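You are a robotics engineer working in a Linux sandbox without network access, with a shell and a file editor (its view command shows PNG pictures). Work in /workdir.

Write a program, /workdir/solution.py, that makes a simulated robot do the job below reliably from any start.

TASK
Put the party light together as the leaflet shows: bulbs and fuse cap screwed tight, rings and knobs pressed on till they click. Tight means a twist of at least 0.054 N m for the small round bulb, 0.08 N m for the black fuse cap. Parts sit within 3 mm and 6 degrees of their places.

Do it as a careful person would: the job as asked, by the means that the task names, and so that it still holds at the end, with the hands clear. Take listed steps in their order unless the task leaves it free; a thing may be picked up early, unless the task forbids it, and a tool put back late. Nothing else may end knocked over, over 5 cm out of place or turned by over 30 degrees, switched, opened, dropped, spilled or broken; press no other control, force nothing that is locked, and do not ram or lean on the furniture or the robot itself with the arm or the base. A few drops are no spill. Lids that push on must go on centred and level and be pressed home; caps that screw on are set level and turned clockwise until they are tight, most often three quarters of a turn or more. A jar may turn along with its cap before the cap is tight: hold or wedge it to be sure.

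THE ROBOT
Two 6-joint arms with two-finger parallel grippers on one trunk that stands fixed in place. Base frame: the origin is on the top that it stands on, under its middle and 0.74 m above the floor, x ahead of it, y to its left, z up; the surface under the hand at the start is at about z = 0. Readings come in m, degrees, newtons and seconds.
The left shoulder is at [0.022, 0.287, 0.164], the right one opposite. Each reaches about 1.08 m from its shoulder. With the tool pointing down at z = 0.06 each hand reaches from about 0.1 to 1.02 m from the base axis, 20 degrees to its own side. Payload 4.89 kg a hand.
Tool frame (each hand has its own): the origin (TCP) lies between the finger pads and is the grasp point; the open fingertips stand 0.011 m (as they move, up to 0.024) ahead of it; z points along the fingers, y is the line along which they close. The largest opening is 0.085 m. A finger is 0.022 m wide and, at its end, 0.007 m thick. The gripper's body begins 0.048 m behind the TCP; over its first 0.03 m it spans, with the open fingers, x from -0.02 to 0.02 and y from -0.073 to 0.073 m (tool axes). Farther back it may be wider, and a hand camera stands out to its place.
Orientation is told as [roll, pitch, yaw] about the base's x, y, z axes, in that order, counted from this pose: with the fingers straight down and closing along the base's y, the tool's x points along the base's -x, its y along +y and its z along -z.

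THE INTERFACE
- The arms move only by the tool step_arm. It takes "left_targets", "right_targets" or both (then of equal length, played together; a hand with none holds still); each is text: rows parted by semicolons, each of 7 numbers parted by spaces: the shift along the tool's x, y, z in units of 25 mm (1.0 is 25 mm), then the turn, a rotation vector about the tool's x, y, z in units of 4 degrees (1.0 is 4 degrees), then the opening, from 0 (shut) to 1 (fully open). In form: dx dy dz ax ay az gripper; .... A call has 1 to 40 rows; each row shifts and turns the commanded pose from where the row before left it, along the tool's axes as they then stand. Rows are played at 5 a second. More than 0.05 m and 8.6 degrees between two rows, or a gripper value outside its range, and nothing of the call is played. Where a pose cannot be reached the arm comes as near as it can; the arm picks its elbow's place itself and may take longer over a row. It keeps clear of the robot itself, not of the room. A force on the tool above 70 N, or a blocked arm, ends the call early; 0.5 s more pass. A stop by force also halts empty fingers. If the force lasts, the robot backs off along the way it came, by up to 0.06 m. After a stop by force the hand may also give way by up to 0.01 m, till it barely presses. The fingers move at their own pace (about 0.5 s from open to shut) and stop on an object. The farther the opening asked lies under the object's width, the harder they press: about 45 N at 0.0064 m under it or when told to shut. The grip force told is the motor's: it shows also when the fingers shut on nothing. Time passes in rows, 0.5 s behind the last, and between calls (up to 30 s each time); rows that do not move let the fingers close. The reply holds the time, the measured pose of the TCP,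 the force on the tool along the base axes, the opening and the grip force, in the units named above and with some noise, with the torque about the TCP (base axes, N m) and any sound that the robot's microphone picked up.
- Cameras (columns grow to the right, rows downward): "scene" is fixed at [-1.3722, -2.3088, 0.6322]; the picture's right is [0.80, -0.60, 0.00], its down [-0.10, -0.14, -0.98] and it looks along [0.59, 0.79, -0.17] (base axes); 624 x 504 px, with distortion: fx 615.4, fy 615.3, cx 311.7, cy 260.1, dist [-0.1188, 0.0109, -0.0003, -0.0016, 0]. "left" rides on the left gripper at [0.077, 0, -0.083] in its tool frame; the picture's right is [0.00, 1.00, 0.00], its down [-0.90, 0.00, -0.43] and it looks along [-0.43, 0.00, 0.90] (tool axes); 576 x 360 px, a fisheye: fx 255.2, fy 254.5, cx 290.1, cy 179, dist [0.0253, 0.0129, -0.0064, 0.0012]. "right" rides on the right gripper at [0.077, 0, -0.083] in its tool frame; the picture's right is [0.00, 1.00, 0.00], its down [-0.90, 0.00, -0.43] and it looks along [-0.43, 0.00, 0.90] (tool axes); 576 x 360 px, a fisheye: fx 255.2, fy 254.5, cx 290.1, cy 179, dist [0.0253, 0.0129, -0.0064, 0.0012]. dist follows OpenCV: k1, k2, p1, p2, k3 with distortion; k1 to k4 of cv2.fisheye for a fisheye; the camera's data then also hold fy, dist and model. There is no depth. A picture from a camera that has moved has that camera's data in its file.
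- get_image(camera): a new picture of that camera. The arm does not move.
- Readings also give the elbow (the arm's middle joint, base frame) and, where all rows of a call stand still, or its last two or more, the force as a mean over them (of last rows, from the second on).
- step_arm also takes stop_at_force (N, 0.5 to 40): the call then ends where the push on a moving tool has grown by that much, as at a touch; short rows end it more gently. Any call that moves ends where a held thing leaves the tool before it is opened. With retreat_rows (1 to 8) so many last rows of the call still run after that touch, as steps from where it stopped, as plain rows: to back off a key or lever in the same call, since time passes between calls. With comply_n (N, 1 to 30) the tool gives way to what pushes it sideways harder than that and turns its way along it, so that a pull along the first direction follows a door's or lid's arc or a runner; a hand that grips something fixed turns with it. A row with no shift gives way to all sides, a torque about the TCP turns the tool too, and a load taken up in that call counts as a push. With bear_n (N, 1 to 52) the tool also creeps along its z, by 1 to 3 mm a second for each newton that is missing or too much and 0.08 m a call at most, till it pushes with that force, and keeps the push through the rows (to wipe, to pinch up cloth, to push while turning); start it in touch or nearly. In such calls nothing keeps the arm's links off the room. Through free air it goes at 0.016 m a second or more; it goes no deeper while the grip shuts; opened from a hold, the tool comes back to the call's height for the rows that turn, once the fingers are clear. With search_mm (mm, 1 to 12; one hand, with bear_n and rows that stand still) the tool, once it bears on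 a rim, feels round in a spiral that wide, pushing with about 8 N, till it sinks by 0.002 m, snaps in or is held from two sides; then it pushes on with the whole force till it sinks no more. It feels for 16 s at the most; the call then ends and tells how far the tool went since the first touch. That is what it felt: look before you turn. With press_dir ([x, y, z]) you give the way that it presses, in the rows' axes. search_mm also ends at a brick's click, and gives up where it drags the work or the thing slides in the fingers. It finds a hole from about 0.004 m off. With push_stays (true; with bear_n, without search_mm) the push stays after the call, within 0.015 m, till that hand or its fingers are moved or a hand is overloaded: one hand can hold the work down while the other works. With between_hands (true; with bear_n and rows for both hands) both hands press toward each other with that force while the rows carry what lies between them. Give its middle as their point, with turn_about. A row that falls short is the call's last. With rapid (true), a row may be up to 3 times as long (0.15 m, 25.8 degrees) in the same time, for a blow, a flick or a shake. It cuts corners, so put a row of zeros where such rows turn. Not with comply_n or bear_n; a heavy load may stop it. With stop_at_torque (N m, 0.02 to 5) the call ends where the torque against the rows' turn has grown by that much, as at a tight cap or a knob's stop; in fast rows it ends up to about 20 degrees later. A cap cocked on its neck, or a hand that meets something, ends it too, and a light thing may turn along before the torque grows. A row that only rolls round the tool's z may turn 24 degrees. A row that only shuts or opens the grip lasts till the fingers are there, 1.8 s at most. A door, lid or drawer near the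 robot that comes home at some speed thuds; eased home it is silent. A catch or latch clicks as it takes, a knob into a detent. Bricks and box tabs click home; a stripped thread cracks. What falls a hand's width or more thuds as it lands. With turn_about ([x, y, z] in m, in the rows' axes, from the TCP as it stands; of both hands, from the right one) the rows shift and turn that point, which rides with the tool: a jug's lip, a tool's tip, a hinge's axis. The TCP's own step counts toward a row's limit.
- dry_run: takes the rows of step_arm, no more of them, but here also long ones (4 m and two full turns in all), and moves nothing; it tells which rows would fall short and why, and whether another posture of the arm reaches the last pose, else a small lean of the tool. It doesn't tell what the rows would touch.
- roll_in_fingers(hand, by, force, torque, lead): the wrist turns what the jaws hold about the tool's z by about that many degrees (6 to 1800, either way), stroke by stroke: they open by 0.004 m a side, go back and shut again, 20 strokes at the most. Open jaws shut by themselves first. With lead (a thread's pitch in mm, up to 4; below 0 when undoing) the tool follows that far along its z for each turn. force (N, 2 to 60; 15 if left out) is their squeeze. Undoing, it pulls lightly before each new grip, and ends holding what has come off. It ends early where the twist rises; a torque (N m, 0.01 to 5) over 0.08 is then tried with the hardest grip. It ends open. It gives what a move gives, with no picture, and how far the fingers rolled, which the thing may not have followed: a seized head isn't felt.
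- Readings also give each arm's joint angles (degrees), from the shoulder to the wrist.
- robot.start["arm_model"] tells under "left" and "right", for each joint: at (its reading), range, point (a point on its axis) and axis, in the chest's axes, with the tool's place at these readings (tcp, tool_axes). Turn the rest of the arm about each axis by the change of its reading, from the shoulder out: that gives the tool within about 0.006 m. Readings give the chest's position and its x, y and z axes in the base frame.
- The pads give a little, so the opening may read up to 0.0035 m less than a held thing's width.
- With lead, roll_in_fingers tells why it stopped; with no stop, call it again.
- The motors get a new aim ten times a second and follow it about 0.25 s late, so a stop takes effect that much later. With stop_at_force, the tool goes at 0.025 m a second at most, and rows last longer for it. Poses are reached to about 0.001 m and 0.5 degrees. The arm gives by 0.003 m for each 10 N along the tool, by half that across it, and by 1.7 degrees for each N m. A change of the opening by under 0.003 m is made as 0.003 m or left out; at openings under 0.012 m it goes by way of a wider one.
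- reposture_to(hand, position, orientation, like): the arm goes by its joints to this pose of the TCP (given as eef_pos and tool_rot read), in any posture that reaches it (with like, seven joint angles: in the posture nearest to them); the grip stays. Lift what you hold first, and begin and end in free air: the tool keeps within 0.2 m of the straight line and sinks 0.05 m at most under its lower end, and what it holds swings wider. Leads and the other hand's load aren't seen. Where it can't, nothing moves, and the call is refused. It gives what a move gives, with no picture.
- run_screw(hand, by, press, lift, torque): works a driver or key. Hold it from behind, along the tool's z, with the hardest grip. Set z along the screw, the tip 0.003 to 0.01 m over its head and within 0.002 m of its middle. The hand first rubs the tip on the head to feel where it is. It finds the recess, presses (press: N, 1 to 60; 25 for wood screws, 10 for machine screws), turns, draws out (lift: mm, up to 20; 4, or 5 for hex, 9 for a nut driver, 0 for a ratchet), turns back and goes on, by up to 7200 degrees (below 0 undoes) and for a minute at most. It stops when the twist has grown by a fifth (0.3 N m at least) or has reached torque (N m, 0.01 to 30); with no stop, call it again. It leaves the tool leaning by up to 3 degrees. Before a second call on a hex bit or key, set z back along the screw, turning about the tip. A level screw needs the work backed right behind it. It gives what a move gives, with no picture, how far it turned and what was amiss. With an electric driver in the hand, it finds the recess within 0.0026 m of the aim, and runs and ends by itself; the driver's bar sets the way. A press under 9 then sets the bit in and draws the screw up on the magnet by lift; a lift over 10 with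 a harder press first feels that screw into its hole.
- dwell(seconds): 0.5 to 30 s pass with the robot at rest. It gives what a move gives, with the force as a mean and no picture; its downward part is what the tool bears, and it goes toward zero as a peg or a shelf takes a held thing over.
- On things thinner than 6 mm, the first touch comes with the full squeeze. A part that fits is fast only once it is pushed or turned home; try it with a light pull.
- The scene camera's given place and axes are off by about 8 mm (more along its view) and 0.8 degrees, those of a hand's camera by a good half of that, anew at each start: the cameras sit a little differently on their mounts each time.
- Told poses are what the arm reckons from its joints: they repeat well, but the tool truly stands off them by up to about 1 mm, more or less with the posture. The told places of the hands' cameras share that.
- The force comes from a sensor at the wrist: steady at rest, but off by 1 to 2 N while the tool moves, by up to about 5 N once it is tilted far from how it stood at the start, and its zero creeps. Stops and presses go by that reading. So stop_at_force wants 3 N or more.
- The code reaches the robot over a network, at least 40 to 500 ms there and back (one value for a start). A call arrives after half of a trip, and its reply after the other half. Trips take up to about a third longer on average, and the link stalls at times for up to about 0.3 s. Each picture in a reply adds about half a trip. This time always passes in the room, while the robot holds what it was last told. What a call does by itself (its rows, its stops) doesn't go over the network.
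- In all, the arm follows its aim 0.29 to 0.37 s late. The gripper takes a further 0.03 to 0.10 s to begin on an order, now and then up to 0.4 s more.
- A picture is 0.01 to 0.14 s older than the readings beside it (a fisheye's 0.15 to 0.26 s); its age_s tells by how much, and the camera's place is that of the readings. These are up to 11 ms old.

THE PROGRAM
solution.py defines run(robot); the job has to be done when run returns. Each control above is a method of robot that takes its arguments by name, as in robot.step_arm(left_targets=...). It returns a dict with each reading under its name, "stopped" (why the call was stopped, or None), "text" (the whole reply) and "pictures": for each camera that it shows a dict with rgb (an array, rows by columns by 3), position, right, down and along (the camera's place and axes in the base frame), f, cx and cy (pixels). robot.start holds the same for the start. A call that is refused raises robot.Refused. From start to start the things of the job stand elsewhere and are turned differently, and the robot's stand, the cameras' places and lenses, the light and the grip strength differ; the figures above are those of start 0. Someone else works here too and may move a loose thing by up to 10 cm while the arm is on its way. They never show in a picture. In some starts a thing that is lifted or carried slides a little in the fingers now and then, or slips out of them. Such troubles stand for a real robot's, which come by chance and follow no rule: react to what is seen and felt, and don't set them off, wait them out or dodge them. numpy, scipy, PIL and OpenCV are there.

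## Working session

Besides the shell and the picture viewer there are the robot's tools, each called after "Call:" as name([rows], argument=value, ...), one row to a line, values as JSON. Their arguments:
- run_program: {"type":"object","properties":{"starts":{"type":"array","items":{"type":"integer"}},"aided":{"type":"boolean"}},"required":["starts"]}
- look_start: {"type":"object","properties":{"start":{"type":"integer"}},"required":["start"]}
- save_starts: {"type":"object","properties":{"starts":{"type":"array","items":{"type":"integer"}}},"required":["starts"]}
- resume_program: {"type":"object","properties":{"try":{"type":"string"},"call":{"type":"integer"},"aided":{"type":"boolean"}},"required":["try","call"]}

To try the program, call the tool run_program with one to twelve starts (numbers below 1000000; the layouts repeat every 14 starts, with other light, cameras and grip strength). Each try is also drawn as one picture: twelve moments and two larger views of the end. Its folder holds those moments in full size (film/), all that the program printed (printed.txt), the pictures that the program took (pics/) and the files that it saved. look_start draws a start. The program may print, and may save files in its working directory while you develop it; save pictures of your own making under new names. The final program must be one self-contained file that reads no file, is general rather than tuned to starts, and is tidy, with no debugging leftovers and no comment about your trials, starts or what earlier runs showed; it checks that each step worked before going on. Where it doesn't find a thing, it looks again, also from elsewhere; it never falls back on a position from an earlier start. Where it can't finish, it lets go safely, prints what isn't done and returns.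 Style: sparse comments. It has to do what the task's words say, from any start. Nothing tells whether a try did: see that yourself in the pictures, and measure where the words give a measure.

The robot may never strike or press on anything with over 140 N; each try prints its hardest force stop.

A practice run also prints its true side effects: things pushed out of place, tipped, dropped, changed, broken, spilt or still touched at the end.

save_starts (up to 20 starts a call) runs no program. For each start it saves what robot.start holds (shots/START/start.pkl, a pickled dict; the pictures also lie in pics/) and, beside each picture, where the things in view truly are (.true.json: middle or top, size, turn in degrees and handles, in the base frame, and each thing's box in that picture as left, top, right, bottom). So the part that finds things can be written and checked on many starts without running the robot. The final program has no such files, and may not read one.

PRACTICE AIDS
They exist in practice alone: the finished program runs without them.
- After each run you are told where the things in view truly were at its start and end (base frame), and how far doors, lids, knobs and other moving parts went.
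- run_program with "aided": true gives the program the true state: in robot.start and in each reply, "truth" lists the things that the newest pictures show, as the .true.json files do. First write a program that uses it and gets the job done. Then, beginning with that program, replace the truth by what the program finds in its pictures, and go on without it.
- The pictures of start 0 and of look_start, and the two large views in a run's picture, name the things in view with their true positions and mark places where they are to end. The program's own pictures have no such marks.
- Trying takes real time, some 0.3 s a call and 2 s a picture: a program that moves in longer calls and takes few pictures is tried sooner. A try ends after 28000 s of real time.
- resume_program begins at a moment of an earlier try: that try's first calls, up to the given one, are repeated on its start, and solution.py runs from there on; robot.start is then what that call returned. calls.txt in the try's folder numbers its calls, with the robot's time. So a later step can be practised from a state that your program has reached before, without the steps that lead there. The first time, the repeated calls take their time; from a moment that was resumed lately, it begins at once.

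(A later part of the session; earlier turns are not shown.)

```bash
cd /workdir; cat src/find.py src/parts.py src/dbg.py
```

```text
LIKELY, SURE = 0.25, 0.42


def blend(views, grid):
    """White-balanced colours on the grid, and the direction of their edges as a doubled angle."""
    colour, swirl, total = 0, 0, 1e-12
    for view in views:
        rgb, sharp = view.plan_view(grid)
        weight = cv2.erode(sharp, np.ones((3, 3))) ** 5
        shade = np.log(rgb.mean(-1) + 10)
        slope = (cv2.Sobel(shade, -1, 0, 1) + 1j * cv2.Sobel(shade, -1, 1, 0)) / 8
        swirl = swirl + weight * slope**2 / (np.abs(slope) ** 2 + 0.015**2)
        colour = colour + weight[..., None] * rgb / view.white
        total = total + weight
    return (colour / total[..., None]).astype(np.float32), (swirl / total).astype(np.complex64)


def roundness(swirl, radius):
    n = int(radius) + 3
    rows, columns = np.mgrid[-n: n + 1, -n: n + 1]
    ring = np.exp(-0.5 * ((np.hypot(rows, columns) - radius) / 0.6) ** 2)
    kernel = (ring / ring.sum() * np.exp(2j * np.arctan2(columns, rows))).astype(np.complex64)
    return cv2.filter2D(swirl.real, -1, kernel.real) + cv2.filter2D(swirl.imag, -1, kernel.imag)


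def best_views(views, p, count):
    def merit(view):
        sight = view.p - p
        return view.sees(p + 0.025 * AROUND[::6]).mean() * sight[2] ** 2 / np.linalg.norm(sight) ** 3

    return [view for view in sorted(views, key=merit, reverse=True)[:count] if view.sees(p[None])[0]]


def warmth(colours):
    return 1 - colours[..., 2] / (colours[..., 0] + 1e-6)


def ramp(value, poor, good):
    return float(np.clip((np.nan_to_num(value, nan=poor) - poor) / (good - poor), 0, 1))


def seen_only(colours):
    return colours[~np.isnan(colours[..., 0])]


def likeness(part, view):
    """How well the colours in and around a part's outline suit its kind, from 0 to 1."""
    if part.kind == "fuse":
        return 1.0
    rim = view.project(part.outline(view.p)[0])
    middle = (rim.min(0) + rim.max(0)) / 2
    directions = AROUND[::2, :2]
    spokes = directions * ((rim - middle) @ directions.T).max(0)[:, None]
    inside = seen_only(view.colours(middle + np.array([0.25, 0.5, 0.7])[:, None, None] * spokes))
    gap = 0.008 * view.focal[0] / np.linalg.norm(part.p - view.p) + 1
    halo = seen_only(view.colours(middle + spokes + gap * directions))
    if len(inside) < 24 or len(halo) < 8:
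        return 0.0
    if part.kind == "dome":
        shares = [hue_mask(200 * c[None], part.colour).mean() for c in (inside, halo)]
        return ramp(shares[0], 0.5, 0.85) * ramp(shares[1], 0.5, 0.15)
    grey = halo[np.ptp(halo, axis=1) < 0.16 * halo.max(1)]
    if len(grey) < 0.6 * len(halo):
        return 0.0
    table = np.median(grey, 0)
    shade, warm = inside.mean(1) / table.mean(), np.median(warmth(inside)) - warmth(table)
    if part.kind == "cap":
        return ramp(np.percentile(shade, 85), 0.85, 0.65) * ramp(abs(warm), 0.25, 0.15)
    if part.kind == "knob":
        return ramp(np.median(shade), 0.7, 0.9) * ramp(warm, 0.025, 0.05) * ramp(warm, 0.3, 0.2)
    if part.kind == "bulb":
        thread = view.colours(view.project(part.p - np.outer(np.linspace(0.016, 0.027, 8), part.axis)[:, None] + 0.002 * AROUND[::8]))
        globe = view.colours(view.project(part.p + 0.005 * AROUND[::6])).mean(0)
        red, _, blue = np.percentile(1 - thread / globe * globe[1] / thread[..., 1:2], 60, axis=(0, 1))
        return ramp(globe.mean() / table.mean(), 0.75, 0.95) * ramp(blue, 0.06, 0.15) * ramp(blue + red, 0.0, 0.05)
    chrome = ramp(abs(warm), 0.15, 0.08) * ramp(np.percentile(shade, 85), 0.4, 0.6)
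    if part.is_upset:
        return chrome
    zones = view.colours(view.project(part.p + 0.013 * UP + np.arange(0.012, 0.0335, 0.0015)[:, None, None] * AROUND))
    steps = np.nan_to_num(np.abs(np.diff(zones.mean(-1), axis=0)))
    inner, outer = (np.percentile(zone.max(0), 40) + 1e-4 for zone in (steps[:6], steps[8:]))
    return chrome * (ramp(outer / inner, 0.8, 1.3) if part.kind == "ring" else ramp(inner / outer, 0.8, 1.5))


def on_brass(bulb, views):
    """The bulb, turned about its globe till its thread lies on the brass in the pictures."""
    angles, swings = np.arange(-30, 31), []
    threads = np.array([turn(UP, angle) @ -bulb.axis for angle in angles])
    for view in views:
        colours = view.colours(view.project(bulb.p + np.linspace(0.017, 0.026, 10)[:, None, None] * threads))
        brass = np.nan_to_num((colours[..., 0] - colours[..., 2]) / (colours[..., 0] + 0.15)).mean(0)
        if np.ptp(brass) > 0.08:
            weights = np.clip((brass - np.percentile(brass, 12)) / np.ptp(brass) - 0.3, 1e-9, 0.25)
            swings.append(np.average(angles, weights=weights))
    return bulb.turned(np.mean(swings or 0.0))


def as_held(part, axes, view):
    """A part between the fingers as the picture shows it: a flat one can swing about the line of closing."""
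    if part.kind not in ("ring", "reflector"):
        return part

    def best(angles, reach):
        tries = (part.turned(angle, axis=axes[:, 1]).swept([view], reach, plane=axes.T[::2]) for angle in angles)
        return max(tries, key=lambda found: found[1])

    swung, evidence = best(range(-60, 61, 5), 0.006)
    return swung if best((-5, 0, 5), 0.002)[1] < 0.6 * evidence else part


def appraise(part, views, reach=0.008, count=2):
    """The part fitted to the views that show it best, with a score for edges and colours together."""
    views = best_views(views, part.middle, count)
    swings = range(-15, 16, 5) if part.lies else [0]
    part = max((part.turned(swing).swept(views, reach) for swing in swings), key=lambda found: found[1])[0]
    if not any(likeness(part, view) > 0 for view in views):
        return replace(part, score=0.0)
    part = part.fitted(views)
    if part.kind == "bulb":
        part = on_brass(part, views)
    edges = part.score if part.kind in ("ring", "reflector") else min(1.6 * part.score, 0.3 + 0.7 * part.score)
    return replace(part, score=edges * np.mean([likeness(part, view) for view in views]))


def recognise(kind, colour, xy, views):
    """The part near xy, in whichever of its ways of resting suits the pictures best."""
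    poses = [resting(kind, xy, tilt, toward, colour) for tilt in SHAPES[kind].tilts
             for toward in (range(0, 360, 10) if tilt % 180 else [0])]
    rough = sorted((part.swept(views, 0.036, 0.0015) for part in poses), key=lambda found: -found[1])
    likely = [part for rank, (part, _) in enumerate(rough) if rank < 8 or not part.lies]
    fits = [appraise(part, views, 0.002, len(views)) for part in likely]
    for part in fits:  #D
        note(f"      {part.name} tilt {np.degrees(np.arccos(np.clip(part.axis[2], -1, 1))):.0f} to {azimuth(part.axis):.0f} {np.round(part.middle, 4)} {part.score:.2f} {part.swept(views, 0.0)[1]:.1f}")  #D
    return max(fits, key=lambda part: (part.score > LIKELY, part.swept(views, 0.0)[1]))


def guesses(views, low, high, cell=0.0015):
    """Parts that might lie on the table, from round edges and from spots of colour."""
    grid = level_grid(low, high, cell, 0.013)
    colour, swirl = blend(views, grid)

    def blur(image, radius):
        return cv2.GaussianBlur(image.astype(np.float32), (0, 0), radius / cell)

    def peaks(score, least):
        return summits(grid, score, least, 8)

    def other_end(xy, score):
        places = xy + 0.021 * AROUND[:, :2]
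        return places[np.argmax(ndimage.map_coordinates(score, ((places - grid[0, 0, :2]) / cell).T, order=1))]

    shade, warm = colour.mean(-1) + 0.01, warmth(colour)
    rounds = {kind: blur(roundness(swirl, radius / cell), MM) for kind, radius in
              (("ring", 0.0275), ("reflector", 0.019), ("knob", 0.0123))}
    for kind, score in rounds.items():
        yield from (resting(kind, xy) for xy in peaks(score, 0.17))
    for xy in peaks(1 - blur(shade, 0.005) / blur(shade, 0.02), 0.25):
        yield resting("cap", xy)
    globes, brass = rounds["knob"] + blur(shade, 0.005) / blur(shade, 0.015), blur(warm, 0.003) - blur(warm, 0.012)
    for xy in peaks(brass, 0.07):
        yield lying_bulb(other_end(xy, globes), azimuth(xy - other_end(xy, globes)))
    for xy in peaks(rounds["knob"], 0.17):
        yield lying_bulb(xy, azimuth(other_end(xy, brass) - xy))
    colour = 200 * blend(views, grid + 0.017 * UP.astype(np.float32))[0]
    for name in COLOURS:
        yield from (resting("dome", xy, colour=name) for xy in peaks(blur(hue_mask(colour, name), 0.012), 0.6))


def bareness(views, grid):
    """The share of the views, by their sharpness, that see bare table at each point; 1 where none sees it."""
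    laid = [view.plan_view(grid, view.bare) for view in views]
    return (sum(bare * sharp**2 for bare, sharp in laid) + 1e-4) / (sum(sharp**2 for _, sharp in laid) + 1e-4)


def novelty(views, earlier, grid):
    """The share of the views that see something at each point where the same views saw something else earlier."""
    changed, total = 0.0, 1e-4
    for view, old in zip(views, earlier):
        (now, sharp), (then, was_sharp) = view.plan_view(grid), old.plan_view(grid)
        now, then = (rgb / np.float32(white) for rgb, white in ((now, view.white), (then, old.white)))
        beyond = np.maximum(now - cv2.dilate(then, disc(1)), cv2.erode(then, disc(1)) - now).max(-1)
        weight = np.minimum(sharp, was_sharp) ** 2
        changed = changed + weight * (beyond > 0.05) * (view.plan_view(grid, view.bare)[0] == 0)
        total = total + weight
    return changed / total


def summits(grid, score, least, apart):
    """The grid's places where the score peaks, highest first."""
    tops = (score == cv2.dilate(score, disc(apart))) & (score > least)
    return list(grid[tops][np.argsort(-score[tops]), :2])


def surest(parts):
    """The likely ones among parts that compete for the same places."""
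    kept = []
    for part in sorted(parts, key=lambda part: -part.score):
        if part.score > LIKELY and not any(part.overlaps(other) for other in kept):
            kept.append(part)
    return kept


def block_outline(view, block):
    points, tangents = rectangle(0, 0, 0.12, 0.025, 0.006)
    points = np.vstack([points] + [0.0065 * AROUND[::3] + [x, 0, 0] for x in (-0.1, -0.05, 0.0, 0.05)])
    tangents = np.vstack([tangents] + [np.cross(UP, AROUND[::3])] * 4)
    R = turn(UP, np.degrees(block[2]))
    return point(block, BLOCK_TOP) + points @ R.T, tangents @ R.T, np.ones(len(points)), np.ones(len(points), bool)


def find_block(views, low, high, cell=0.002):
    """(x, y, yaw) of the wooden block, with its fuse end ahead; None if it isn't seen."""
    grid = level_grid(low, high, cell, BLOCK_TOP)
    hsv = cv2.cvtColor(blend(views, grid)[0], cv2.COLOR_RGB2HSV)
    wood = (np.abs(hsv[..., 0] - 32) < 12) & (hsv[..., 1] > 0.22) & (hsv[..., 2] > 0.45)
    best = None, 0.35
    for contour in cv2.findContours(wood.astype(np.uint8), cv2.RETR_EXTERNAL, cv2.CHAIN_APPROX_SIMPLE)[0]:
        (column, row), sides, angle = cv2.minAreaRect(contour)
        if 0.21 < cell * max(sides) < 0.28 and 0.04 < cell * min(sides) < 0.08:
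            middle = grid[0, 0, :2] + cell * np.array([row, column])
            for flip in (0, 180):
                yaw = np.radians(flip - angle + (90 if sides[0] > sides[1] else 0))
                near = best_views(views, point(middle, BLOCK_TOP), 3)
                block, score = fit_outline(near, block_outline, [*middle, yaw], (6, 3, 2))
                ahead = heading(np.degrees(block[2]))
                holes = [np.median(np.concatenate([seen_only(v.colours(v.project(end + 0.0045 * AROUND))) for v in near]))
                         for end in point(block, BLOCK_TOP) + np.outer([-0.1, 0.1], ahead)]
                if score > best[1] and holes[0] < holes[1]:
                    best = block, score
    return best[0]


@dataclass(frozen=True)
class Shape:
    """A round part in its own frame, z along its axis: from the underside's middle, a bulb from its globe's."""

    radius: float
    top: float
    wall: tuple  # radius, from, to
    circles: tuple  # radius, height, and the end that it shows from: 1 the top, -1 the underside
    ball: tuple = ()  # radius, half height, middle, lowest height that shows
    tilts: tuple = (0, 90, 180)  # of its axis, in the ways that it can rest on the table

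    @property
    def width(self):
        return 2 * self.radius


SHAPES = {
    "reflector": Shape(0.0187, 0.014, (0.0185, 0.002, 0.012),
                       ((0.0188, 0.014, 1), (0.0104, 0.0022, 1), (0.0185, 0.0, -1), (0.0104, 0.0, -1))),
    "bulb": Shape(0.0122, 0.012, (0.0053, -0.027, -0.016), ((0.005, -0.0285, -1),), (0.0122, 0.012, 0.0, -0.007), (77,)),
    "dome": Shape(0.0232, 0.052, (0.0232, 0.012, 0.032), ((0.026, 0.001, -1),), (0.0232, 0.019, 0.033, 0.033), (0, 94)),
    "ring": Shape(0.0296, 0.013, (0.0296, 0.002, 0.011),
                  ((0.0292, 0.013, 1), (0.024, 0.0125, 1), (0.0296, 0.0, -1), (0.0265, 0.0, -1))),
    "fuse": Shape(0.0031, 0.032, (0.0031, 0.003, 0.031), ((0.0031, 0.032, 1), (0.0031, 0.0, -1)), (), (90,)),
    "cap": Shape(0.0124, 0.023, (0.0124, 0.002, 0.02), ((0.012, 0.0225, 1), (0.0122, 0.0, -1), (0.0083, 0.0, -1))),
    "knob": Shape(0.0125, 0.0175, (0.0125, 0.002, 0.015), ((0.0124, 0.0173, 1), (0.0125, 0.0, -1), (0.0032, 0.0, -1))),
}
FUSE_FOOT, BLOCK_TOP = 0.005, 0.0165
AROUND = np.array([heading(a) for a in np.arange(0, 360, 7.5)])


@dataclass(eq=False)
class Part:
    kind: str
    p: np.ndarray
    R: np.ndarray
    colour: str = None
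    score: float = 0.0

    @property
    def shape(self):
        return SHAPES[self.kind]

    @property
    def name(self):
        return f"{self.colour} {self.kind}" if self.colour else self.kind

    @property
    def axis(self):
        return self.R[:, 2]

    @property
    def middle(self):
        return self.p if self.kind == "bulb" else self.p + 0.5 * self.shape.top * self.axis

    @property
    def lies(self):
        return abs(self.axis[2]) < 0.7

    @property
    def is_upset(self):
        """Whether it rests otherwise than it was laid out."""
        return self.kind != "bulb" and self.axis[2] < 0.7

    @property
    def in_block(self):
        return self.kind == "fuse" and not self.lies

    @property
    def height(self):
        return self.middle[2] + (self.shape.radius if self.lies else 0.5 * self.shape.top)

    def seen_from(self, pose):
        """This part in the frame of the tool at that pose."""
        return replace(self, p=(self.p - pose[0]) @ pose[1], R=pose[1].T @ self.R)

    def carried(self, pose):
        """Where this part, given in the tool frame, is with the tool at that pose."""
        return replace(self, p=pose[0] + pose[1] @ self.p, R=pose[1] @ self.R)

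    def turned(self, degrees, shift=0.0, axis=UP):
        R = turn(axis, degrees)
        return replace(self, p=self.middle + shift + R @ (self.p - self.middle), R=R @ self.R)

    def balls(self):
        if self.kind == "bulb":
            return np.array([[*self.p, 0.0125], [*(self.p - 0.022 * self.axis), 0.008]])
        out = max(0.5 * self.shape.top - self.shape.radius, 0.0)
        return np.array([[*(self.middle + along * self.axis), self.shape.radius] for along in (-out, out)])

    def overlaps(self, other):
        return any(np.linalg.norm((a - b)[:2]) < 0.85 * (a[3] + b[3]) for a in self.balls() for b in other.balls())

    def outline(self, eye):
        """Points and tangents of the edges seen from eye, and which of them show."""
        shape, c = self.shape, (eye - self.p) @ self.R
        along = np.cross(UP, AROUND)
        pieces = []
        for r, z, end in shape.circles:
            ring, shown = r * AROUND + z * UP, np.full(len(AROUND), (c[2] - z) * end > 0)
            if r > 0.92 * shape.wall[0]:
                shown |= AROUND @ c > r + 0.02
            else:
                mouth = ring + (c - ring) * ((end > 0) * shape.top - z) / (c[2] - z)
                shown &= np.hypot(mouth[:, 0], mouth[:, 1]) < 0.95 * shape.radius
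            every = 1 if r > 0.01 else 2
            pieces.append((ring[::every], along[::every], shown[::every]))
        r, low, high = shape.wall
        off, n = max(np.hypot(c[0], c[1]), r), int((high - low) / 0.002) + 2
        for side in (-1, 1):
            line = r * heading(azimuth(c) + side * np.degrees(np.arccos(r / off))) + np.outer(np.linspace(low, high, n), UP)
            pieces.append((line, np.tile(side * UP, (n, 1)), np.full(n, off > 0.3 * abs(c[2]) + r)))
        if shape.ball:
            r, half, z, lowest = shape.ball
            size = np.array([r, r, half])
            d = (c - z * UP) / size
            u = unit(np.cross(d, [0.0, 1.0, 0.01]))
            basis = np.array([u, np.cross(unit(d), u), unit(d)])
            limb = (np.sqrt(1 - 1 / (d @ d)) * AROUND @ basis + d / (d @ d)) * size + z * UP
            pieces.append((limb, unit(along @ basis * size), limb[:, 2] > lowest))
        points, tangents, shown = (np.concatenate(column) for column in zip(*pieces))
        return self.p + points @ self.R.T, tangents @ self.R.T, shown

    def swept(self, views, reach, step=MM, plane=LEVEL):
        """This part, shifted within reach to where the pictures' edges bear it out best, and the evidence for it."""
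        shifts = level_grid([-reach] * 2, [reach + step / 2] * 2, step, 0.0).reshape(-1, 3)[:, :2] @ plane
        evidence = np.zeros(len(shifts))
        for view in views:
            points, tangents, shown = self.outline(view.p)
            shown &= view.sees(points)
            if shown.any():
                evidence += (view.support(points[shown], tangents[shown], shifts) - 0.25).sum(1)
        return replace(self, p=self.p + shifts[np.argmax(evidence)]), evidence.max()

    def fitted(self, views, reaches=(3, 2)):
        """This part, shifted and turned on the table till its outline matches the pictures."""
        def moved(x):
            return self.turned(np.degrees(x[2]) * self.lies, point(x, 0.0))

        def outline(view, x):
            points, tangents, shown = moved(x).outline(view.p)
            return points, tangents, np.zeros(len(shown)), shown

        x, score = fit_outline(views, outline, np.zeros(3), reaches, np.array([0.01, 0.01, 0.05]))
        return replace(moved(x), score=score)


def resting(kind, xy, tilt=0.0, toward=0.0, colour=None):
    """A part on the table with its middle at xy and its axis tilted toward that azimuth."""
    shape, R = SHAPES[kind], turn(UP, toward) @ turn([0, 1, 0], tilt)
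    part = Part(kind, np.zeros(3), R, colour)
    height = shape.radius + 0.001 * (kind == "dome") if part.lies else 0.5 * shape.top
    return replace(part, p=point(xy, height) - part.middle)


def lying_bulb(xy, toward):
    """A bulb with its globe at xy, its thread pointing along the azimuth toward."""
    return resting("bulb", xy, SHAPES["bulb"].tilts[0], toward + 180)


import pickle, time, sys
np.set_printoptions(suppress=True, linewidth=200)
NOTES = open('notes.txt', 'w'); LOG = open('log.txt', 'w'); KEPT = []; T0 = time.time()
def note(*a):
    print(*a, file=NOTES, flush=True)
def _log(self, name, kw, r):
    self.count += 1
    LOG.write(f'## {self.count} {name} { {k:(v if not isinstance(v,str) else v[-60:]) for k,v in kw.items()} }\n' + r['text'] + '\n'); LOG.flush()
    extra = ' | '.join(l for l in r['text'].split('\n') if not l.startswith(('head pan', 'left_', 'right_', 'chest', 'time', 'left joints', 'right joints', 'fingers rolled', 'strokes')))
    if extra and name != 'get_image': note(f'   [{self.count} {name[:4]}] {extra[:260]}')
def _keep(self, view, picture, arm):
    KEPT.append(dict(n=len(KEPT), call=self.count, hand=arm.hand, tcp=view.tcp, width=view.width, mount=arm.mount, capsules=view.capsules, pose=arm.pose,
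                     held=arm.held and (arm.held.kind, arm.held.p, arm.held.R, arm.held.colour), picture={k: (cv2.imencode('.png', v)[1] if k == 'rgb' else v) for k, v in picture.items()},
                     case=WORLD[0].case if WORLD else None, truth=self.reading.get('truth'), stage=sys._getframe(2).f_code.co_name, step=STEP[:],
                     parts=[(p.kind, p.p, p.R, p.colour, p.score) for p in WORLD[0].parts]))
    with open('views.pkl', 'ab') as f: pickle.dump(KEPT[-1], f)
    KEPT[-1] = None
    note(f'   pic {len(KEPT) - 1} {sys._getframe(2).f_code.co_name}') if sys._getframe(2).f_code.co_name != 'survey' else None
Rig.log, Rig.keep, Rig.count = _log, _keep, 0
WORLD = []; STEP = []
_wi = World.__init__
def _winit(self, arms): _wi(self, arms); WORLD.append(self)
World.__init__ = _winit
def finish(job, left):
    print('left', len(left), 'sim', job.rig.reading['time'], 'real', round(time.time() - T0))
_run = run
def run(robot):
    import traceback
    try: _run(robot)
    except Exception:
        note(traceback.format_exc()); print('CRASH', traceback.format_exc().splitlines()[-1])
_fp = Job.fit_part
def _fit_part(self, *a):
    STEP[:] = a
    return _fp(self, *a)
Job.fit_part = _fit_part

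NAMES = dict(reflector='reflector', bulb='bulb', dome='lamp dome', ring='dome ring', fuse='cartridge fuse', cap='fuse cap', knob='knob')
def true_of(job, part):
    tr = job.rig.reading.get('truth') or []
    if isinstance(tr, dict): tr = tr.get('things', [])
    mid = part.p + part.R[:, 2] * (-0.0085 if part.kind == 'bulb' else part.shape.top / 2)
    c = [t for t in tr if NAMES[part.kind] in t['name'] and 'centre' in t]
    if not c: return None, None
    t = min(c, key=lambda t: np.linalg.norm(t['centre'] - mid))
    return np.array(t['centre']) - mid, t
def _confirmed(self, seen):
    if seen is None: return
    d, t = true_of(self, seen)
    if d is not None: note(f"   TRUE table {np.round(d * 1000, 1)} tilt {t['tilt']}")
def _gripped(self, arm, label='grip'):
    if arm.held is None: return
    if label == 'grip' and arm.held.kind != 'bulb' and 'truth' in self.rig.reading: arm.look()
    d, t = true_of(self, arm.held.carried(arm.pose))
    if d is not None: note(f"   TRUE {label} {np.round(d @ arm.pose[1] * 1000, 1)} tilt {t['tilt']}")
def _released(self, arm, label='set'):
    if 'truth' not in self.rig.reading: return
    if label != 'set': arm.look()
    kind, spot, colour = STEP
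    part = Part(kind, on_case(self.world.case, *spot, FITS[kind].rest), np.eye(3), colour)
    d, t = true_of(self, part)
    if d is not None: note(f"   TRUE {label} {np.round(d * 1000, 1)} tilt {t['tilt']}")
Job.confirmed, Job.gripped, Job.released = _confirmed, _gripped, _released
```

```bash
cd /workdir; cat src/kin.py src/view.py src/case.py src/space.py
```

```text
from collections import Counter
from copy import copy
from dataclasses import dataclass, replace
from functools import cached_property
from itertools import islice, product, tee

import numpy as np
import cv2
from scipy import ndimage
from scipy.optimize import least_squares
from scipy.spatial.transform import Rotation

MM = 0.001
UP = np.array([0.0, 0.0, 1.0])
LEVEL = np.eye(3)[:2]
HANDS = ("left", "right")
TOOL_DOWN = np.diag([-1.0, 1.0, -1.0])
CAMERA = np.array([0.077, 0.0, -0.083])
CAMERA_AXES = np.array([[0.0, -0.903, -0.4297], [1.0, 0.0, 0.0], [0.0, -0.4297, 0.903]])
SPHERE = np.array([[np.cos(2.4 * i) * np.sqrt(1 - z * z), np.sin(2.4 * i) * np.sqrt(1 - z * z), z]
                   for i, z in enumerate(np.linspace(-0.98, 0.98, 60))])
# The trunk's mast as capsules: ends, ends, radii.
MAST = (np.array([[0.0, 0.0, 0.0], [0.01, 0.0, 0.085], [0.012, 0.0, 0.1]]),
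        np.array([[0.0, 0.0, 0.025], [-0.08, 0.0, 0.085], [-0.175, 0.0, 0.78]]),
        np.array([0.045, 0.032, 0.024]))


def unit(v):
    v = np.asarray(v, float)
    return v / (np.linalg.norm(v, axis=-1, keepdims=True) + 1e-12)


def heading(deg):
    return np.array([np.cos(np.radians(deg)), np.sin(np.radians(deg)), 0.0])


def azimuth(v):
    return np.degrees(np.arctan2(v[1], v[0]))


def turn(axis, deg):
    return cv2.Rodrigues(np.asarray(axis, float) * np.radians(deg))[0]


def tool_axes(yaw, pitch=0.0):
    """Fingers down, closing level; a positive pitch lifts the camera's side."""
    return turn(UP, yaw) @ turn([0, 1, 0], pitch) @ TOOL_DOWN


def point(xy, z):
    return np.array([xy[0], xy[1], z])


def tip_reach(width):
    """How far the fingertips stand ahead of the TCP at this opening."""
    return np.sqrt(0.0575**2 - (width / 2 - 0.0057) ** 2) - 0.033


def hand_blocks(width):
    """Convex pieces of the gripper, as corners in the tool frame."""
    y, z = width / 2, tip_reach(width)
    pieces = [(0.012, [(y - 0.0005, z), (y + 0.009, z), (y + 0.014, z - 0.04), (y - 0.0005, z - 0.04)]),
              (0.02, [(y, z - 0.038), (y + 0.014, z - 0.036), (0.03, -0.1), (0.007, -0.085)]),
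              (0.014, [(y + 0.005, z - 0.036), (y + 0.029, z - 0.048), (y + 0.03, z - 0.06), (0.05, -0.1), (0.03, -0.1)])]
    blocks = [np.array([[s * half, side * a, b] for s in (-1, 1) for a, b in outline])
              for half, outline in pieces for side in (-1, 1)]
    return blocks + [np.array([[s * 0.03, a, b] for s in (-1, 1) for a in (-0.04, 0.04) for b in (-0.1, -0.064)])]


def joined(*capsules):
    return tuple(np.concatenate([c[i] for c in capsules]) for i in range(3))


class Chain:
    """Kinematics of one arm. The left arm is the mirror image of the right one."""

    SHOULDER, UPPER, FORE, SIDE, WRIST, TOOL = 0.164, 0.425, 0.392, 0.134, 0.1, 0.242

    def __init__(self, hand, model):
        self.flip = np.array([1.0, -1.0 if hand == "left" else 1.0, 1.0])
        self.base = point(model["point"][0], 0.0)

    def chart(self, p, R):
        """Pose as (swing, reach, height, wrist pitch, wrist yaw, roll)."""
        p, x, z = (p - self.base) * self.flip, R[:, 0] * self.flip, R[:, 2] * self.flip
        w = p - self.TOOL * z
        swing = azimuth(w) - np.degrees(np.arcsin(min(self.SIDE / np.hypot(w[0], w[1]), 1.0)))
        u, v = heading(swing), heading(swing + 90)
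        a = unit(np.cross(z, v))
        angles = np.degrees([np.arctan2(-a[2], a @ u), np.arccos(z @ v), np.arctan2(np.cross(-a, x) @ z, -a @ x)])
        return np.array([swing, p @ u, p[2], *angles])

    def frames(self, c):
        u, v = heading(c[0]), heading(c[0] + 90)
        pitch, yaw, roll = np.radians(c[3:])
        a = np.cos(pitch) * u - np.sin(pitch) * UP
        z = np.cos(yaw) * v - np.sin(yaw) * (np.sin(pitch) * u + np.cos(pitch) * UP)
        x = -a * np.cos(roll) - np.cross(z, a) * np.sin(roll)
        p = c[1] * u + c[2] * UP + (self.SIDE + self.TOOL * np.cos(yaw)) * v
        return u, v, a, x, z, p

    def pose(self, c):
        x, z, p = [q * self.flip for q in self.frames(c)[3:]]
        return self.base + p, np.column_stack([x, np.cross(z, x), z])

    def links(self, c):
        """Capsules (ends, ends, radii) of the arm, and the degrees that its joints have to spare."""
        u, v, a, _, z, p = self.frames(c)
        w3 = p - self.TOOL * z
        w2 = w3 - self.WRIST * a
        s = self.SHOULDER * UP
        out, rise = w2 @ u, w2[2] - self.SHOULDER
        cos = (out**2 + rise**2 - self.UPPER**2 - self.FORE**2) / (2 * self.UPPER * self.FORE)
        bend = np.arccos(np.clip(cos, -1, 1))
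        lean = np.arctan2(out, rise) - np.arctan2(self.FORE * np.sin(bend), self.UPPER + self.FORE * np.cos(bend))
        q = np.array([c[0], np.degrees(lean), np.degrees(bend), np.degrees(lean + bend) - c[3], c[4], c[5]])
        spare = min((q - [-165, -90, 18, -60, 25, -170]).min(), ([165, 107, 158, 268, 155, 170] - q).min())
        e = s + self.UPPER * (np.sin(lean) * u + np.cos(lean) * UP)
        w1 = w2 - 0.127 * v
        parts = [(0.02 * UP, 0.03 * UP, 0.076), (0.06 * UP, s + 0.02 * UP, 0.06), (s, s + 0.158 * v, 0.06),
                 (s + 0.138 * v, e + 0.138 * v, 0.052), (e + 0.027 * v, e + 0.147 * v, 0.057),
                 (e + 0.007 * v, w1, 0.04), (w1 - 0.02 * v, w2, 0.04), (w2 - 0.012 * a, w3 + 0.01 * a, 0.04),
                 (w3 - 0.02 * z, w3 + 0.06 * z, 0.04)]
        ends = [self.base + np.array([part[i] for part in parts]) * self.flip for i in (0, 1)]
        return (*ends, np.array([part[2] for part in parts])), spare



def disc(radius):
    return cv2.getStructuringElement(cv2.MORPH_ELLIPSE, (2 * radius + 1,) * 2)


class View:
    """One picture of a hand camera, with its pose corrected for the measured mount."""

    def __init__(self, picture, tcp, mount, width, capsules):
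        self.soft = cv2.GaussianBlur(np.asarray(picture["rgb"], np.float32), (0, 0), 0.7)
        self.focal = np.array([picture["f"], picture["fy"]])
        self.middle = np.array([picture["cx"], picture["cy"]])
        self.dist = picture["dist"]
        u, _, v = np.linalg.svd(np.column_stack([picture["right"], picture["down"], picture["along"]]))
        self.tcp, self.axes = tcp, u @ v @ CAMERA_AXES.T
        self.width, self.capsules = width, capsules
        self.remount(mount)
        self.mask()
        pixels = self.soft[::4, ::4][self.open[::4, ::4] > 0]
        self.white = np.median(pixels[pixels.sum(1) >= np.percentile(pixels.sum(1), 60)], 0)

    def remount(self, mount):
        self.p = self.tcp + self.axes @ (CAMERA + mount[:3])
        self.R = self.axes @ cv2.Rodrigues(mount[3:])[0] @ CAMERA_AXES

    def mask(self):
        """Marks the pixels that the robot itself doesn't cover."""
        rows, columns = np.indices(self.soft.shape[:2])
        self.open = (np.hypot(columns - self.middle[0], rows - self.middle[1]) < 1.09 * self.focal[0]).astype(np.uint8)
        self.open[[0, -1]] = self.open[:, [0, -1]] = 0
        for corners in hand_blocks(self.width):
            self.cover(self.tcp + corners @ self.axes.T)
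        for a, b, r in zip(*self.capsules):
            stops = np.linspace(a, b, 2 + int(np.linalg.norm(b - a) / 0.05))
            balls = [c + (r + 0.004) * SPHERE for c in stops]
            for pair in zip(balls, balls[1:]):
                self.cover(np.vstack(pair))

    @cached_property
    def bare(self):
        """Marks the wide, even, grey areas: nothing stands between them and the camera."""
        rgb = cv2.GaussianBlur(self.soft / self.white, (0, 0), 0.8).astype(np.float32)
        shade = np.log(rgb.mean(-1) + 0.05)
        slope = np.hypot(cv2.Sobel(shade, -1, 0, 1), cv2.Sobel(shade, -1, 1, 0)) / 8
        even = (slope < 0.018) & (np.ptp(rgb, axis=-1) < 0.12 * rgb.max(-1)) & (rgb.max(-1) > 0.4) & (self.open > 0)
        areas = ndimage.label(cv2.morphologyEx(even.astype(np.uint8), cv2.MORPH_OPEN, disc(4)))[0]
        wide = np.bincount(areas.ravel()) > 2500
        wide[0] = False
        return cv2.dilate(wide[areas].astype(np.uint8), disc(1)) & self.open

    @cached_property
    def grain(self):
        """The picture's edges, thinned and smoothed, with their direction as a doubled angle."""
        shade = np.log(self.soft + 12)
        square = ((cv2.Sobel(shade, -1, 1, 0) + 1j * cv2.Sobel(shade, -1, 0, 1)) ** 2).mean(-1) / 64
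        size, angle = np.sqrt(np.abs(square)).astype(np.float32), np.angle(square) / 2
        pixels, step = np.indices(size.shape)[::-1].transpose(1, 2, 0), np.dstack([np.cos(angle), np.sin(angle)])
        ridge = size >= np.maximum(self.sample(size, pixels + step), self.sample(size, pixels - step))
        weight = 2.5 * ridge * self.open * size**2 / (size**2 + 0.012**2)
        return cv2.GaussianBlur(np.dstack([weight * np.cos(2 * angle), weight * np.sin(2 * angle)]).astype(np.float32), (0, 0), 1.0)

    def support(self, points, tangents, shifts):
        """How well the picture's edges bear out each outline point, for each shift of the outline."""
        x, y = self.across(points, tangents)[1].T
        grain = self.sample(self.grain, self.project(points + shifts[:, None]))
        return grain[..., 0] * (x * x - y * y) + grain[..., 1] * 2 * x * y

    def cover(self, points):
        ahead = points[unit(points - self.p) @ self.R[:, 2] > 0.1]
        if len(ahead) > 2:
            cv2.fillConvexPoly(self.open, cv2.convexHull(self.project(ahead).round().astype(np.int32)), 0)

    def project(self, points):
        q = (points - self.p) @ self.R
        r = np.hypot(q[..., 0], q[..., 1]) + 1e-12
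        t = np.minimum(np.arctan2(r, q[..., 2]), 1.55)
        k, t2 = self.dist, t * t
        t = t * (1 + t2 * (k[0] + t2 * (k[1] + t2 * (k[2] + t2 * k[3]))))
        return q[..., :2] * (t / r)[..., None] * self.focal + self.middle

    def rays(self, pixels):
        m = (pixels - self.middle) / self.focal
        bent = np.linalg.norm(m, axis=-1) + 1e-12
        t, k = bent, self.dist
        for _ in range(8):
            t2 = t * t
            t = bent / (1 + t2 * (k[0] + t2 * (k[1] + t2 * (k[2] + t2 * k[3]))))
        return np.concatenate([m * (np.sin(t) / bent)[..., None], np.cos(t)[..., None]], -1) @ self.R.T

    def at_height(self, pixels, z):
        r = self.rays(np.asarray(pixels, float))
        return self.p + r * ((z - self.p[2]) / np.minimum(r[..., 2], -1e-3))[..., None]

    @staticmethod
    def sample(image, pixels, how=cv2.INTER_LINEAR):
        shape, flat = pixels.shape[:-1], pixels.reshape(-1, 2).astype(np.float32)
        padded = np.resize(flat, (len(flat) // 256 + 1, 256, 2))
        out = cv2.remap(image, padded, None, how, borderMode=cv2.BORDER_CONSTANT)
        return out.reshape(-1, *image.shape[2:])[: len(flat)].reshape(shape + image.shape[2:])

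    def sees(self, points):
        return self.sample(self.open, self.project(points), cv2.INTER_NEAREST) > 0

    def colours(self, pixels):
        """White-balanced colours; NaN where the robot is in the way."""
        seen = self.sample(self.open, pixels, cv2.INTER_NEAREST) > 0
        return np.where(seen[..., None], self.sample(self.soft, pixels) / self.white, np.nan).astype(np.float32)

    def plan_view(self, grid, image=None):
        """The picture laid on a grid of points, and how sharp it is there (0 where hidden)."""
        pixels = self.project(grid).astype(np.float32)
        sight = self.p - grid
        span = np.linalg.norm(sight, axis=-1)
        sharp = (sight[..., 2] / span) ** 2 * np.minimum(0.3 / span, 1.5)
        sharp *= cv2.remap(self.open, pixels, None, cv2.INTER_NEAREST)
        return cv2.remap(self.soft if image is None else image, pixels, None, cv2.INTER_LINEAR), sharp.astype(np.float32)

    def across(self, points, tangents):
        """Pixels of outline points, and the picture's direction to the right of each tangent."""
        pixels = self.project(points)
        t = unit(self.project(points + 1e-4 * tangents) - pixels)
        return pixels, np.stack([-t[..., 1], t[..., 0]], -1)

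    def find_edges(self, points, tangents, signs, reach):
        """The colour step next to each outline point: its pixel, normal and weight."""
        pixels, normals = self.across(points, tangents)
        steps = np.arange(-reach - 1.0, reach + 1.01, 0.5)
        line = pixels[:, None] + steps[None, :, None] * normals[:, None]
        colour = self.sample(self.soft, line, cv2.INTER_CUBIC)
        step = colour[:, 2:] - colour[:, :-2]
        size = np.sqrt((step**2).mean(-1))
        size *= (signs[:, None] * step.sum(-1) >= 0)
        peak = (size[:, 1:-1] >= size[:, :-2]) & (size[:, 1:-1] > size[:, 2:])
        near = np.exp(-0.5 * (steps[2:-2] / (0.7 * reach)) ** 2)
        i = np.argmax(np.sqrt(size[:, 1:-1]) * peak * near, 1) + 1
        n = np.arange(len(i))
        a, b, c = size[n, i - 1], size[n, i], size[n, i + 1]
        shift = steps[i + 1] + 0.25 * np.clip((a - c) / np.minimum(a - 2 * b + c, -1e-6), -1, 1)
        seen = self.sample(self.open, line[:, [0, -1]], cv2.INTER_NEAREST).all(1)
        pixels, along = pixels + shift[:, None] * normals, 0.5 * normals[:, ::-1] * [1, -1]
        askew = ((self.sample(self.soft, pixels + along) - self.sample(self.soft, pixels - along)) ** 2).mean(-1)
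        weight = np.clip((b - 1.0) / 5.0, 0, 1) * np.exp(-2 * askew / (b * b + 1e-6)) * peak[n, i - 1] * seen
        return pixels, normals, weight


def fit_outline(views, outline, start, reaches, prior=None):
    """Fits the parameters of outline(view, x) to the pictures' edges; gives them and the share that agrees."""
    x = np.array(start, float)
    for reach in reaches:
        found = []
        for view in views:
            points, tangents, signs, shown = outline(view, x)
            pixels, normals, weight = view.find_edges(points, tangents, signs, reach)
            found.append((pixels, normals, weight * shown, shown & view.sees(points)))

        def misses(x):
            return [((v.project(outline(v, x)[0]) - f[0]) * f[1]).sum(1) for v, f in zip(views, found)]

        def residuals(x):
            held = (x - start) / prior if prior is not None else []
            return np.concatenate([m * np.sqrt(f[2]) for m, f in zip(misses(x), found)] + [held])

        x = least_squares(residuals, x, loss="cauchy", f_scale=0.15 * reach + 0.1, x_scale=MM, max_nfev=12).x
    leeway = [max(0.8, 0.0007 * v.focal[0] / np.linalg.norm(outline(v, x)[0].mean(0) - v.p)) for v in views]
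    agree = sum(((np.abs(m) < most) * f[2] * f[3]).sum() for m, f, most in zip(misses(x), found, leeway))
    return x, agree / max(sum(f[3].sum() for f in found), 20)

COLOURS = ("red", "yellow", "green", "blue")
HUES = {"red": 0.0, "yellow": 47.0, "green": 138.0, "blue": 220.0}
PANEL_Z = 0.058
LAMP_X = dict(zip(COLOURS, (-0.132, -0.044, 0.044, 0.132)))
LAMP_Y, BAR_Y = 0.028, -0.0105
SHAFTS = ((-0.132, -0.046), (-0.06, -0.046))
HOLDER = (0.132, -0.046)


def level_grid(low, high, cell, z):
    x, y = np.meshgrid(np.arange(low[0], high[0], cell), np.arange(low[1], high[1], cell), indexing="ij")
    return np.stack([x, y, np.full_like(x, z)], -1).astype(np.float32)


def hue_mask(rgb, colour, least=0.35, spread=24):
    hsv = cv2.cvtColor(np.asarray(rgb, np.float32) / 255, cv2.COLOR_RGB2HSV)
    return (np.abs((hsv[..., 0] - HUES[colour] + 180) % 360 - 180) < spread) & (hsv[..., 1] > least) & (hsv[..., 2] > 0.1)


def rectangle(x, y, half_x, half_y, spacing):
    """Points and anticlockwise tangents on a level rectangle, corners left out."""
    points, tangents = [], []
    for out, reach, half in (((0, -1), half_y, half_x), ((1, 0), half_x, half_y),
                             ((0, 1), half_y, half_x), ((-1, 0), half_x, half_y)):
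        out, along = np.array([*out, 0.0]), np.array([-out[1], out[0], 0.0])
        for t in np.linspace(-1, 1, 2 + int(2 * half / spacing)) * (half - 0.002):
            points.append(np.array([x, y, 0.0]) + reach * out + t * along)
            tangents.append(along)
    return np.array(points), np.array(tangents)


def panel_edges():
    shapes = [rectangle(x, BAR_Y, 0.018, 0.0035, 0.003) for x in LAMP_X.values()] + [rectangle(0, 0, 0.174, 0.069, 0.012)]
    signs = [np.full(len(shape[0]), 1.0 if i == 4 else -1.0) for i, shape in enumerate(shapes)]
    return np.vstack([s[0] for s in shapes]), np.vstack([s[1] for s in shapes]), np.concatenate(signs)


PANEL_EDGES = panel_edges()


def on_case(case, x, y, z=0.0):
    """A point of the panel in the base frame; case is (x, y, z, yaw in radians) of the panel's middle."""
    return case[:3] + turn(UP, np.degrees(case[3])) @ [x, y, z]


def panel_outline(view, case):
    points, tangents, signs = PANEL_EDGES
    R = turn(UP, np.degrees(case[3]))
    return case[:3] + points @ R.T, tangents @ R.T, signs, np.ones(len(signs), bool)


def colour_bars(view):
    """The coloured marks of the panel that this picture shows: (colour, pixel)."""
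    cell = 0.001
    grid = level_grid(view.p - 0.36, view.p + 0.36, cell, PANEL_Z)
    rgb, sharp = view.plan_view(grid)
    bright = rgb.max(-1)
    ground = cv2.morphologyEx(bright, cv2.MORPH_OPEN, np.ones((15, 15)))
    raised = (bright > 1.3 * ground + 8) & (sharp > 0.2)
    bars = []
    for colour in COLOURS:
        marks = (hue_mask(rgb, colour, 0.25) & raised).astype(np.uint8)
        for contour in cv2.findContours(marks, cv2.RETR_EXTERNAL, cv2.CHAIN_APPROX_SIMPLE)[0]:
            (column, row), sides, _ = cv2.minAreaRect(contour)
            if 30 < max(sides) < 45 and 3.5 < min(sides) < 12 and cv2.contourArea(contour) > 0.65 * np.prod(sides):
                bars.append((colour, view.project(grid[0, 0] + cell * np.array([row, column, 0]))))
    return bars


def find_case(views):
    """Rough pose of the case from its coloured marks, with the marks that agree; None if it isn't seen."""
    marks = [(view, colour, pixel) for view in views for colour, pixel in colour_bars(view)]
    places = np.array([view.at_height(pixel, PANEL_Z) for view, _, pixel in marks])
    along = np.array([LAMP_X[colour] for _, colour, _ in marks])
    best = None, []
    for i, j in zip(*np.triu_indices(len(marks), 1)):
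        if marks[i][0] is not marks[j][0] or along[i] == along[j]:
            continue
        step = (places[j] - places[i]) / (along[j] - along[i])
        if abs(np.linalg.norm(step) - 1) < 0.12:
            R = turn(UP, azimuth(step))
            case = np.append(places[i] - R @ [along[i], BAR_Y, 0], np.radians(azimuth(step)))
            agree = [m for m, p, x in zip(marks, places, along) if np.linalg.norm(on_case(case, x, BAR_Y) - p) < 0.035]
            if len(agree) > len(best[1]):
                best = case, agree
    return best


def calibrate(views, mount):
    """Measures how the camera sits on its hand, and the case's pose, from pictures of the panel."""
    case, marks = find_case(views)
    if case is None:
        return None
    start = np.concatenate([mount, case])
    prior = np.array([0.01] * 3 + [0.015] * 3 + [1, 1, 0.0001, 1])

    def misses(x):
        for view in views:
            view.remount(x[:6])
        off = [view.project(on_case(x[6:], LAMP_X[colour], BAR_Y)) - pixel for view, colour, pixel in marks]
        return np.concatenate(off + [(x - start) / prior])

    def outline(view, x):
        view.remount(x[:6])
        return panel_outline(view, x[6:])

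    x = least_squares(misses, start, loss="soft_l1", x_scale=MM).x
    misses(x)
    for view in views:
        view.mask()
    showing = [view for view in views if any(view is mark[0] for mark in marks)]
    x, agreement = fit_outline(showing, outline, x, (2.5, 1.5), prior)
    for view in views:
        view.remount(x[:6])
    return x[:6], np.append(point(x[6:8], PANEL_Z), x[9]), agreement



class Solids:
    """Upright boxes with rounded corners, standing on the table: x, y, yaw, half length, half width, rounding, top."""

    def __init__(self, rows):
        self.rows = np.array(rows, float).reshape(-1, 7)

    def distance(self, points):
        x, y, yaw, length, width, rounding, top = self.rows.T
        dx, dy = points[:, :1] - x, points[:, 1:2] - y
        along = np.maximum(np.abs(dx * np.cos(yaw) + dy * np.sin(yaw)) - length, 0)
        across = np.maximum(np.abs(dy * np.cos(yaw) - dx * np.sin(yaw)) - width, 0)
        out, above = np.hypot(along, across) - rounding, points[:, 2:] - top
        gap = np.hypot(np.maximum(out, 0), np.maximum(above, 0)) + np.minimum(np.maximum(out, above), 0)
        return gap.min(1, initial=1.0)


def post(xy, radius, top):
    return xy[0], xy[1], 0.0, 0.0, 0.0, radius, top


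ROOM_LOW, ROOM_HIGH, VOXEL = np.array([-0.1, -0.76, 0.004]), np.array([0.76, 0.84, 0.33]), 0.008
VOXELS = np.stack(np.meshgrid(*map(np.arange, ROOM_LOW, ROOM_HIGH, [VOXEL] * 3), indexing="ij"), -1).astype(np.float32)
FLOOR_PLAN = VOXELS[:, :, 0] * np.float32([1, 1, 0])


def at_voxels(field, points):
    return ndimage.map_coordinates(field, ((points - ROOM_LOW) / VOXEL).T[: field.ndim], order=1, mode="nearest")


def strangers(views, known, radius):
    """Marks where things at least this big cover the table, other than the known ones."""
    apart = known.distance(FLOOR_PLAN.reshape(-1, 3)).reshape(FLOOR_PLAN.shape[:2]) > 0.012
    covered = (bareness(views, FLOOR_PLAN) < 0.4) & apart
    return cv2.morphologyEx(covered.astype(np.uint8), cv2.MORPH_OPEN, disc(round(radius / VOXEL))) > 0


def carve(views, feet):
    """The voxels of the things on these feet: they rise, a little wider, wherever the pictures don't look through."""
    through = sum(view.sample(view.bare, view.project(VOXELS), cv2.INTER_NEAREST).astype(int) for view in views)
    filled = through < 2
    filled[:, :, 0] = feet
    for k in range(1, filled.shape[2]):
        below = filled[:, :, k - 1]
        filled[:, :, k] &= ndimage.binary_dilation(below) if k == 8 else below
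    return filled


def distances(filled):
    return (ndimage.distance_transform_edt(~filled) - 0.5) * VOXEL
```

```bash
cd /workdir; cat src/x5.py; grep -n "rolled\|roll\]" runs/036_start160/notes.txt runs/036_start173/notes.txt | cut -c1-330; grep -n -A22 "roll_in_fingers.*'by': -" runs/036_start160/log.txt | cut -c1-250 | head -60
```

```text
STEPS[:] = [s for s in STEPS if s[0] in ('reflector', 'bulb') and s[2] == 'green' or s[0] in ('fuse', 'cap')]
_call = Rig.call; FAKED = set()
def call(self, name, **kw):
    if name == 'roll_in_fingers' and STEP[0] not in FAKED:
        FAKED.add(STEP[0]); r = dict(_call(self, name, **{**kw, 'by': 200})); r['stopped'] = 'fake torque asked for'; return r
    return _call(self, name, **kw)
Rig.call = call
runs/036_start160/notes.txt:261:   rolled 200.0 fake torque asked for z 54.4
runs/036_start160/notes.txt:262:   [275 roll] stopped: it has come off its thread and is still held
runs/036_start160/notes.txt:263:   rolled -320.0 it has come off its thread and is still held z 61.5
runs/036_start160/notes.txt:264:   rolled 1050.0 None z 54.7
runs/036_start160/notes.txt:265:   [281 roll] stopped: the twist at the wrist rose to the torque asked for
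runs/036_start160/notes.txt:266:   rolled 18.0 the twist at the wrist rose to the torque asked for z 53.9
runs/036_start160/notes.txt:313:   rolled 200.0 fake torque asked for z 49.0
runs/036_start160/notes.txt:314:   [332 roll] stopped: it has come off its thread and is still held
runs/036_start160/notes.txt:315:   rolled -260.0 it has come off its thread and is still held z 54.9
runs/036_start160/notes.txt:316:   [335 roll] stopped: the twist at the wrist rose to the torque asked for
runs/036_start160/notes.txt:317:   rolled 1088.0 the twist at the wrist rose to the torque asked for z 50.6
runs/036_start173/notes.txt:60:   rolled 200.0 fake torque asked for z 54.1
runs/036_start173/notes.txt:61:   [103 roll] stopped: it has come off its thread and is still held
runs/036_start173/notes.txt:62:   rolled -300.0 it has come off its thread and is still held z 61.1
runs/036_start173/notes.txt:63:   [106 roll] stopped: the twist at the wrist rose to the torque asked for
runs/036_start173/notes.txt:64:   rolled 1048.0 the twist at the wrist rose to the torque asked for z 52.5
runs/036_start173/notes.txt:109:   rolled 200.0 fake torque asked for z 49.0
runs/036_start173/notes.txt:110:   [157 roll] stopped: it has come off its thread and is still held
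runs/036_start173/notes.txt:111:   rolled -320.0 it has come off its thread and is still held z 55.5
runs/036_start173/notes.txt:112:   rolled 1060.0 None z 51.0
runs/036_start173/notes.txt:113:   [163 roll] stopped: the twist at the wrist rose to the torque asked for
runs/036_start173/notes.txt:114:   rolled 8.0 the twist at the wrist rose to the torque asked for z 51.2
4647:## 275 roll_in_fingers {'hand': 'right', 'by': -320.0, 'force': 15, 'lead': np.float64(-2.5)}
4648-time: 898.4
4649-left_eef_pos: [-0.0803, 0.797, 0.2999]
4650-left_tool_rot: [-0.3, 0.1, 129.9]
4651-left_wrist_force: [-0.1, -0.4, 0.3]
4652-left_torque: [0.05, 0.01, -0.01]
4653-left_gripper_width: 0.0853
4654-left_grip_force: 0.1
4655-left_joint angles: [-130.1, -15.2, 0.0, 109.9, 94.6, 89.7, -0.1]
4656-left_elbow: [0.1369, 0.3389, 0.574]
4657-right_eef_pos: [0.3319, 0.0959, 0.1195]
4658-right_tool_rot: [0.5, -0.3, 165.0]
4659-right_wrist_force: [-0.6, -0.9, -1.7]
4660-right_torque: [0.11, -0.08, 0.01]
4661-right_gripper_width: 0.0239
4662-right_grip_force: 51.3
4663-right_joint angles: [48.9, 18.5, 0.0, 102.9, 120.9, 89.9, -116.1]
4664-right_elbow: [0.144, -0.3138, 0.567]
4665-chest position: [-0.0001, -0.0002, 0.1641]
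4666-chest axes: [[1.0, 0.0, 0.0], [0.0, 1.0, 0.0], [0.0, 0.0, 1.0]]
4667-fingers rolled: -320.0
4668-strokes: 3
4669-stopped: it has come off its thread and is still held
--
5666:## 332 roll_in_fingers {'hand': 'left', 'by': -320.0, 'force': 20, 'lead': np.float64(-1.6)}
5667-time: 1108.9
5668-left_eef_pos: [0.2589, 0.0082, 0.1129]
5669-left_tool_rot: [-0.3, 0.0, 105.1]
5670-left_wrist_force: [-0.4, -0.7, -0.3]
5671-left_torque: [0.11, 0.02, -0.01]
5672-left_gripper_width: 0.0239
5673-left_grip_force: 52.2
5674-left_joint angles: [47.4, 3.0, 0.0, 123.5, 126.7, 90.3, 152.4]
5675-left_elbow: [0.07, 0.3991, 0.5879]
5676-right_eef_pos: [-0.0812, -0.7977, 0.3007]
5677-right_tool_rot: [0.2, 0.1, -129.7]
5678-right_wrist_force: [-0.4, -1.0, -1.6]
5679-right_torque: [0.13, -0.08, 0.02]
5680-right_gripper_width: 0.0179
5681-right_grip_force: 0.0
5682-right_joint angles: [-130.1, -15.1, 0.0, 109.6, 94.5, 89.8, -0.4]
5683-right_elbow: [0.137, -0.3401, 0.5741]
5684-chest position: [-0.0001, -0.0002, 0.1641]
5685-chest axes: [[1.0, 0.0, 0.0], [0.0, 1.0, 0.0], [0.0, 0.0, 1.0]]
5686-fingers rolled: -260.0
5687-strokes: 2
5688-stopped: it has come off its thread and is still held
```

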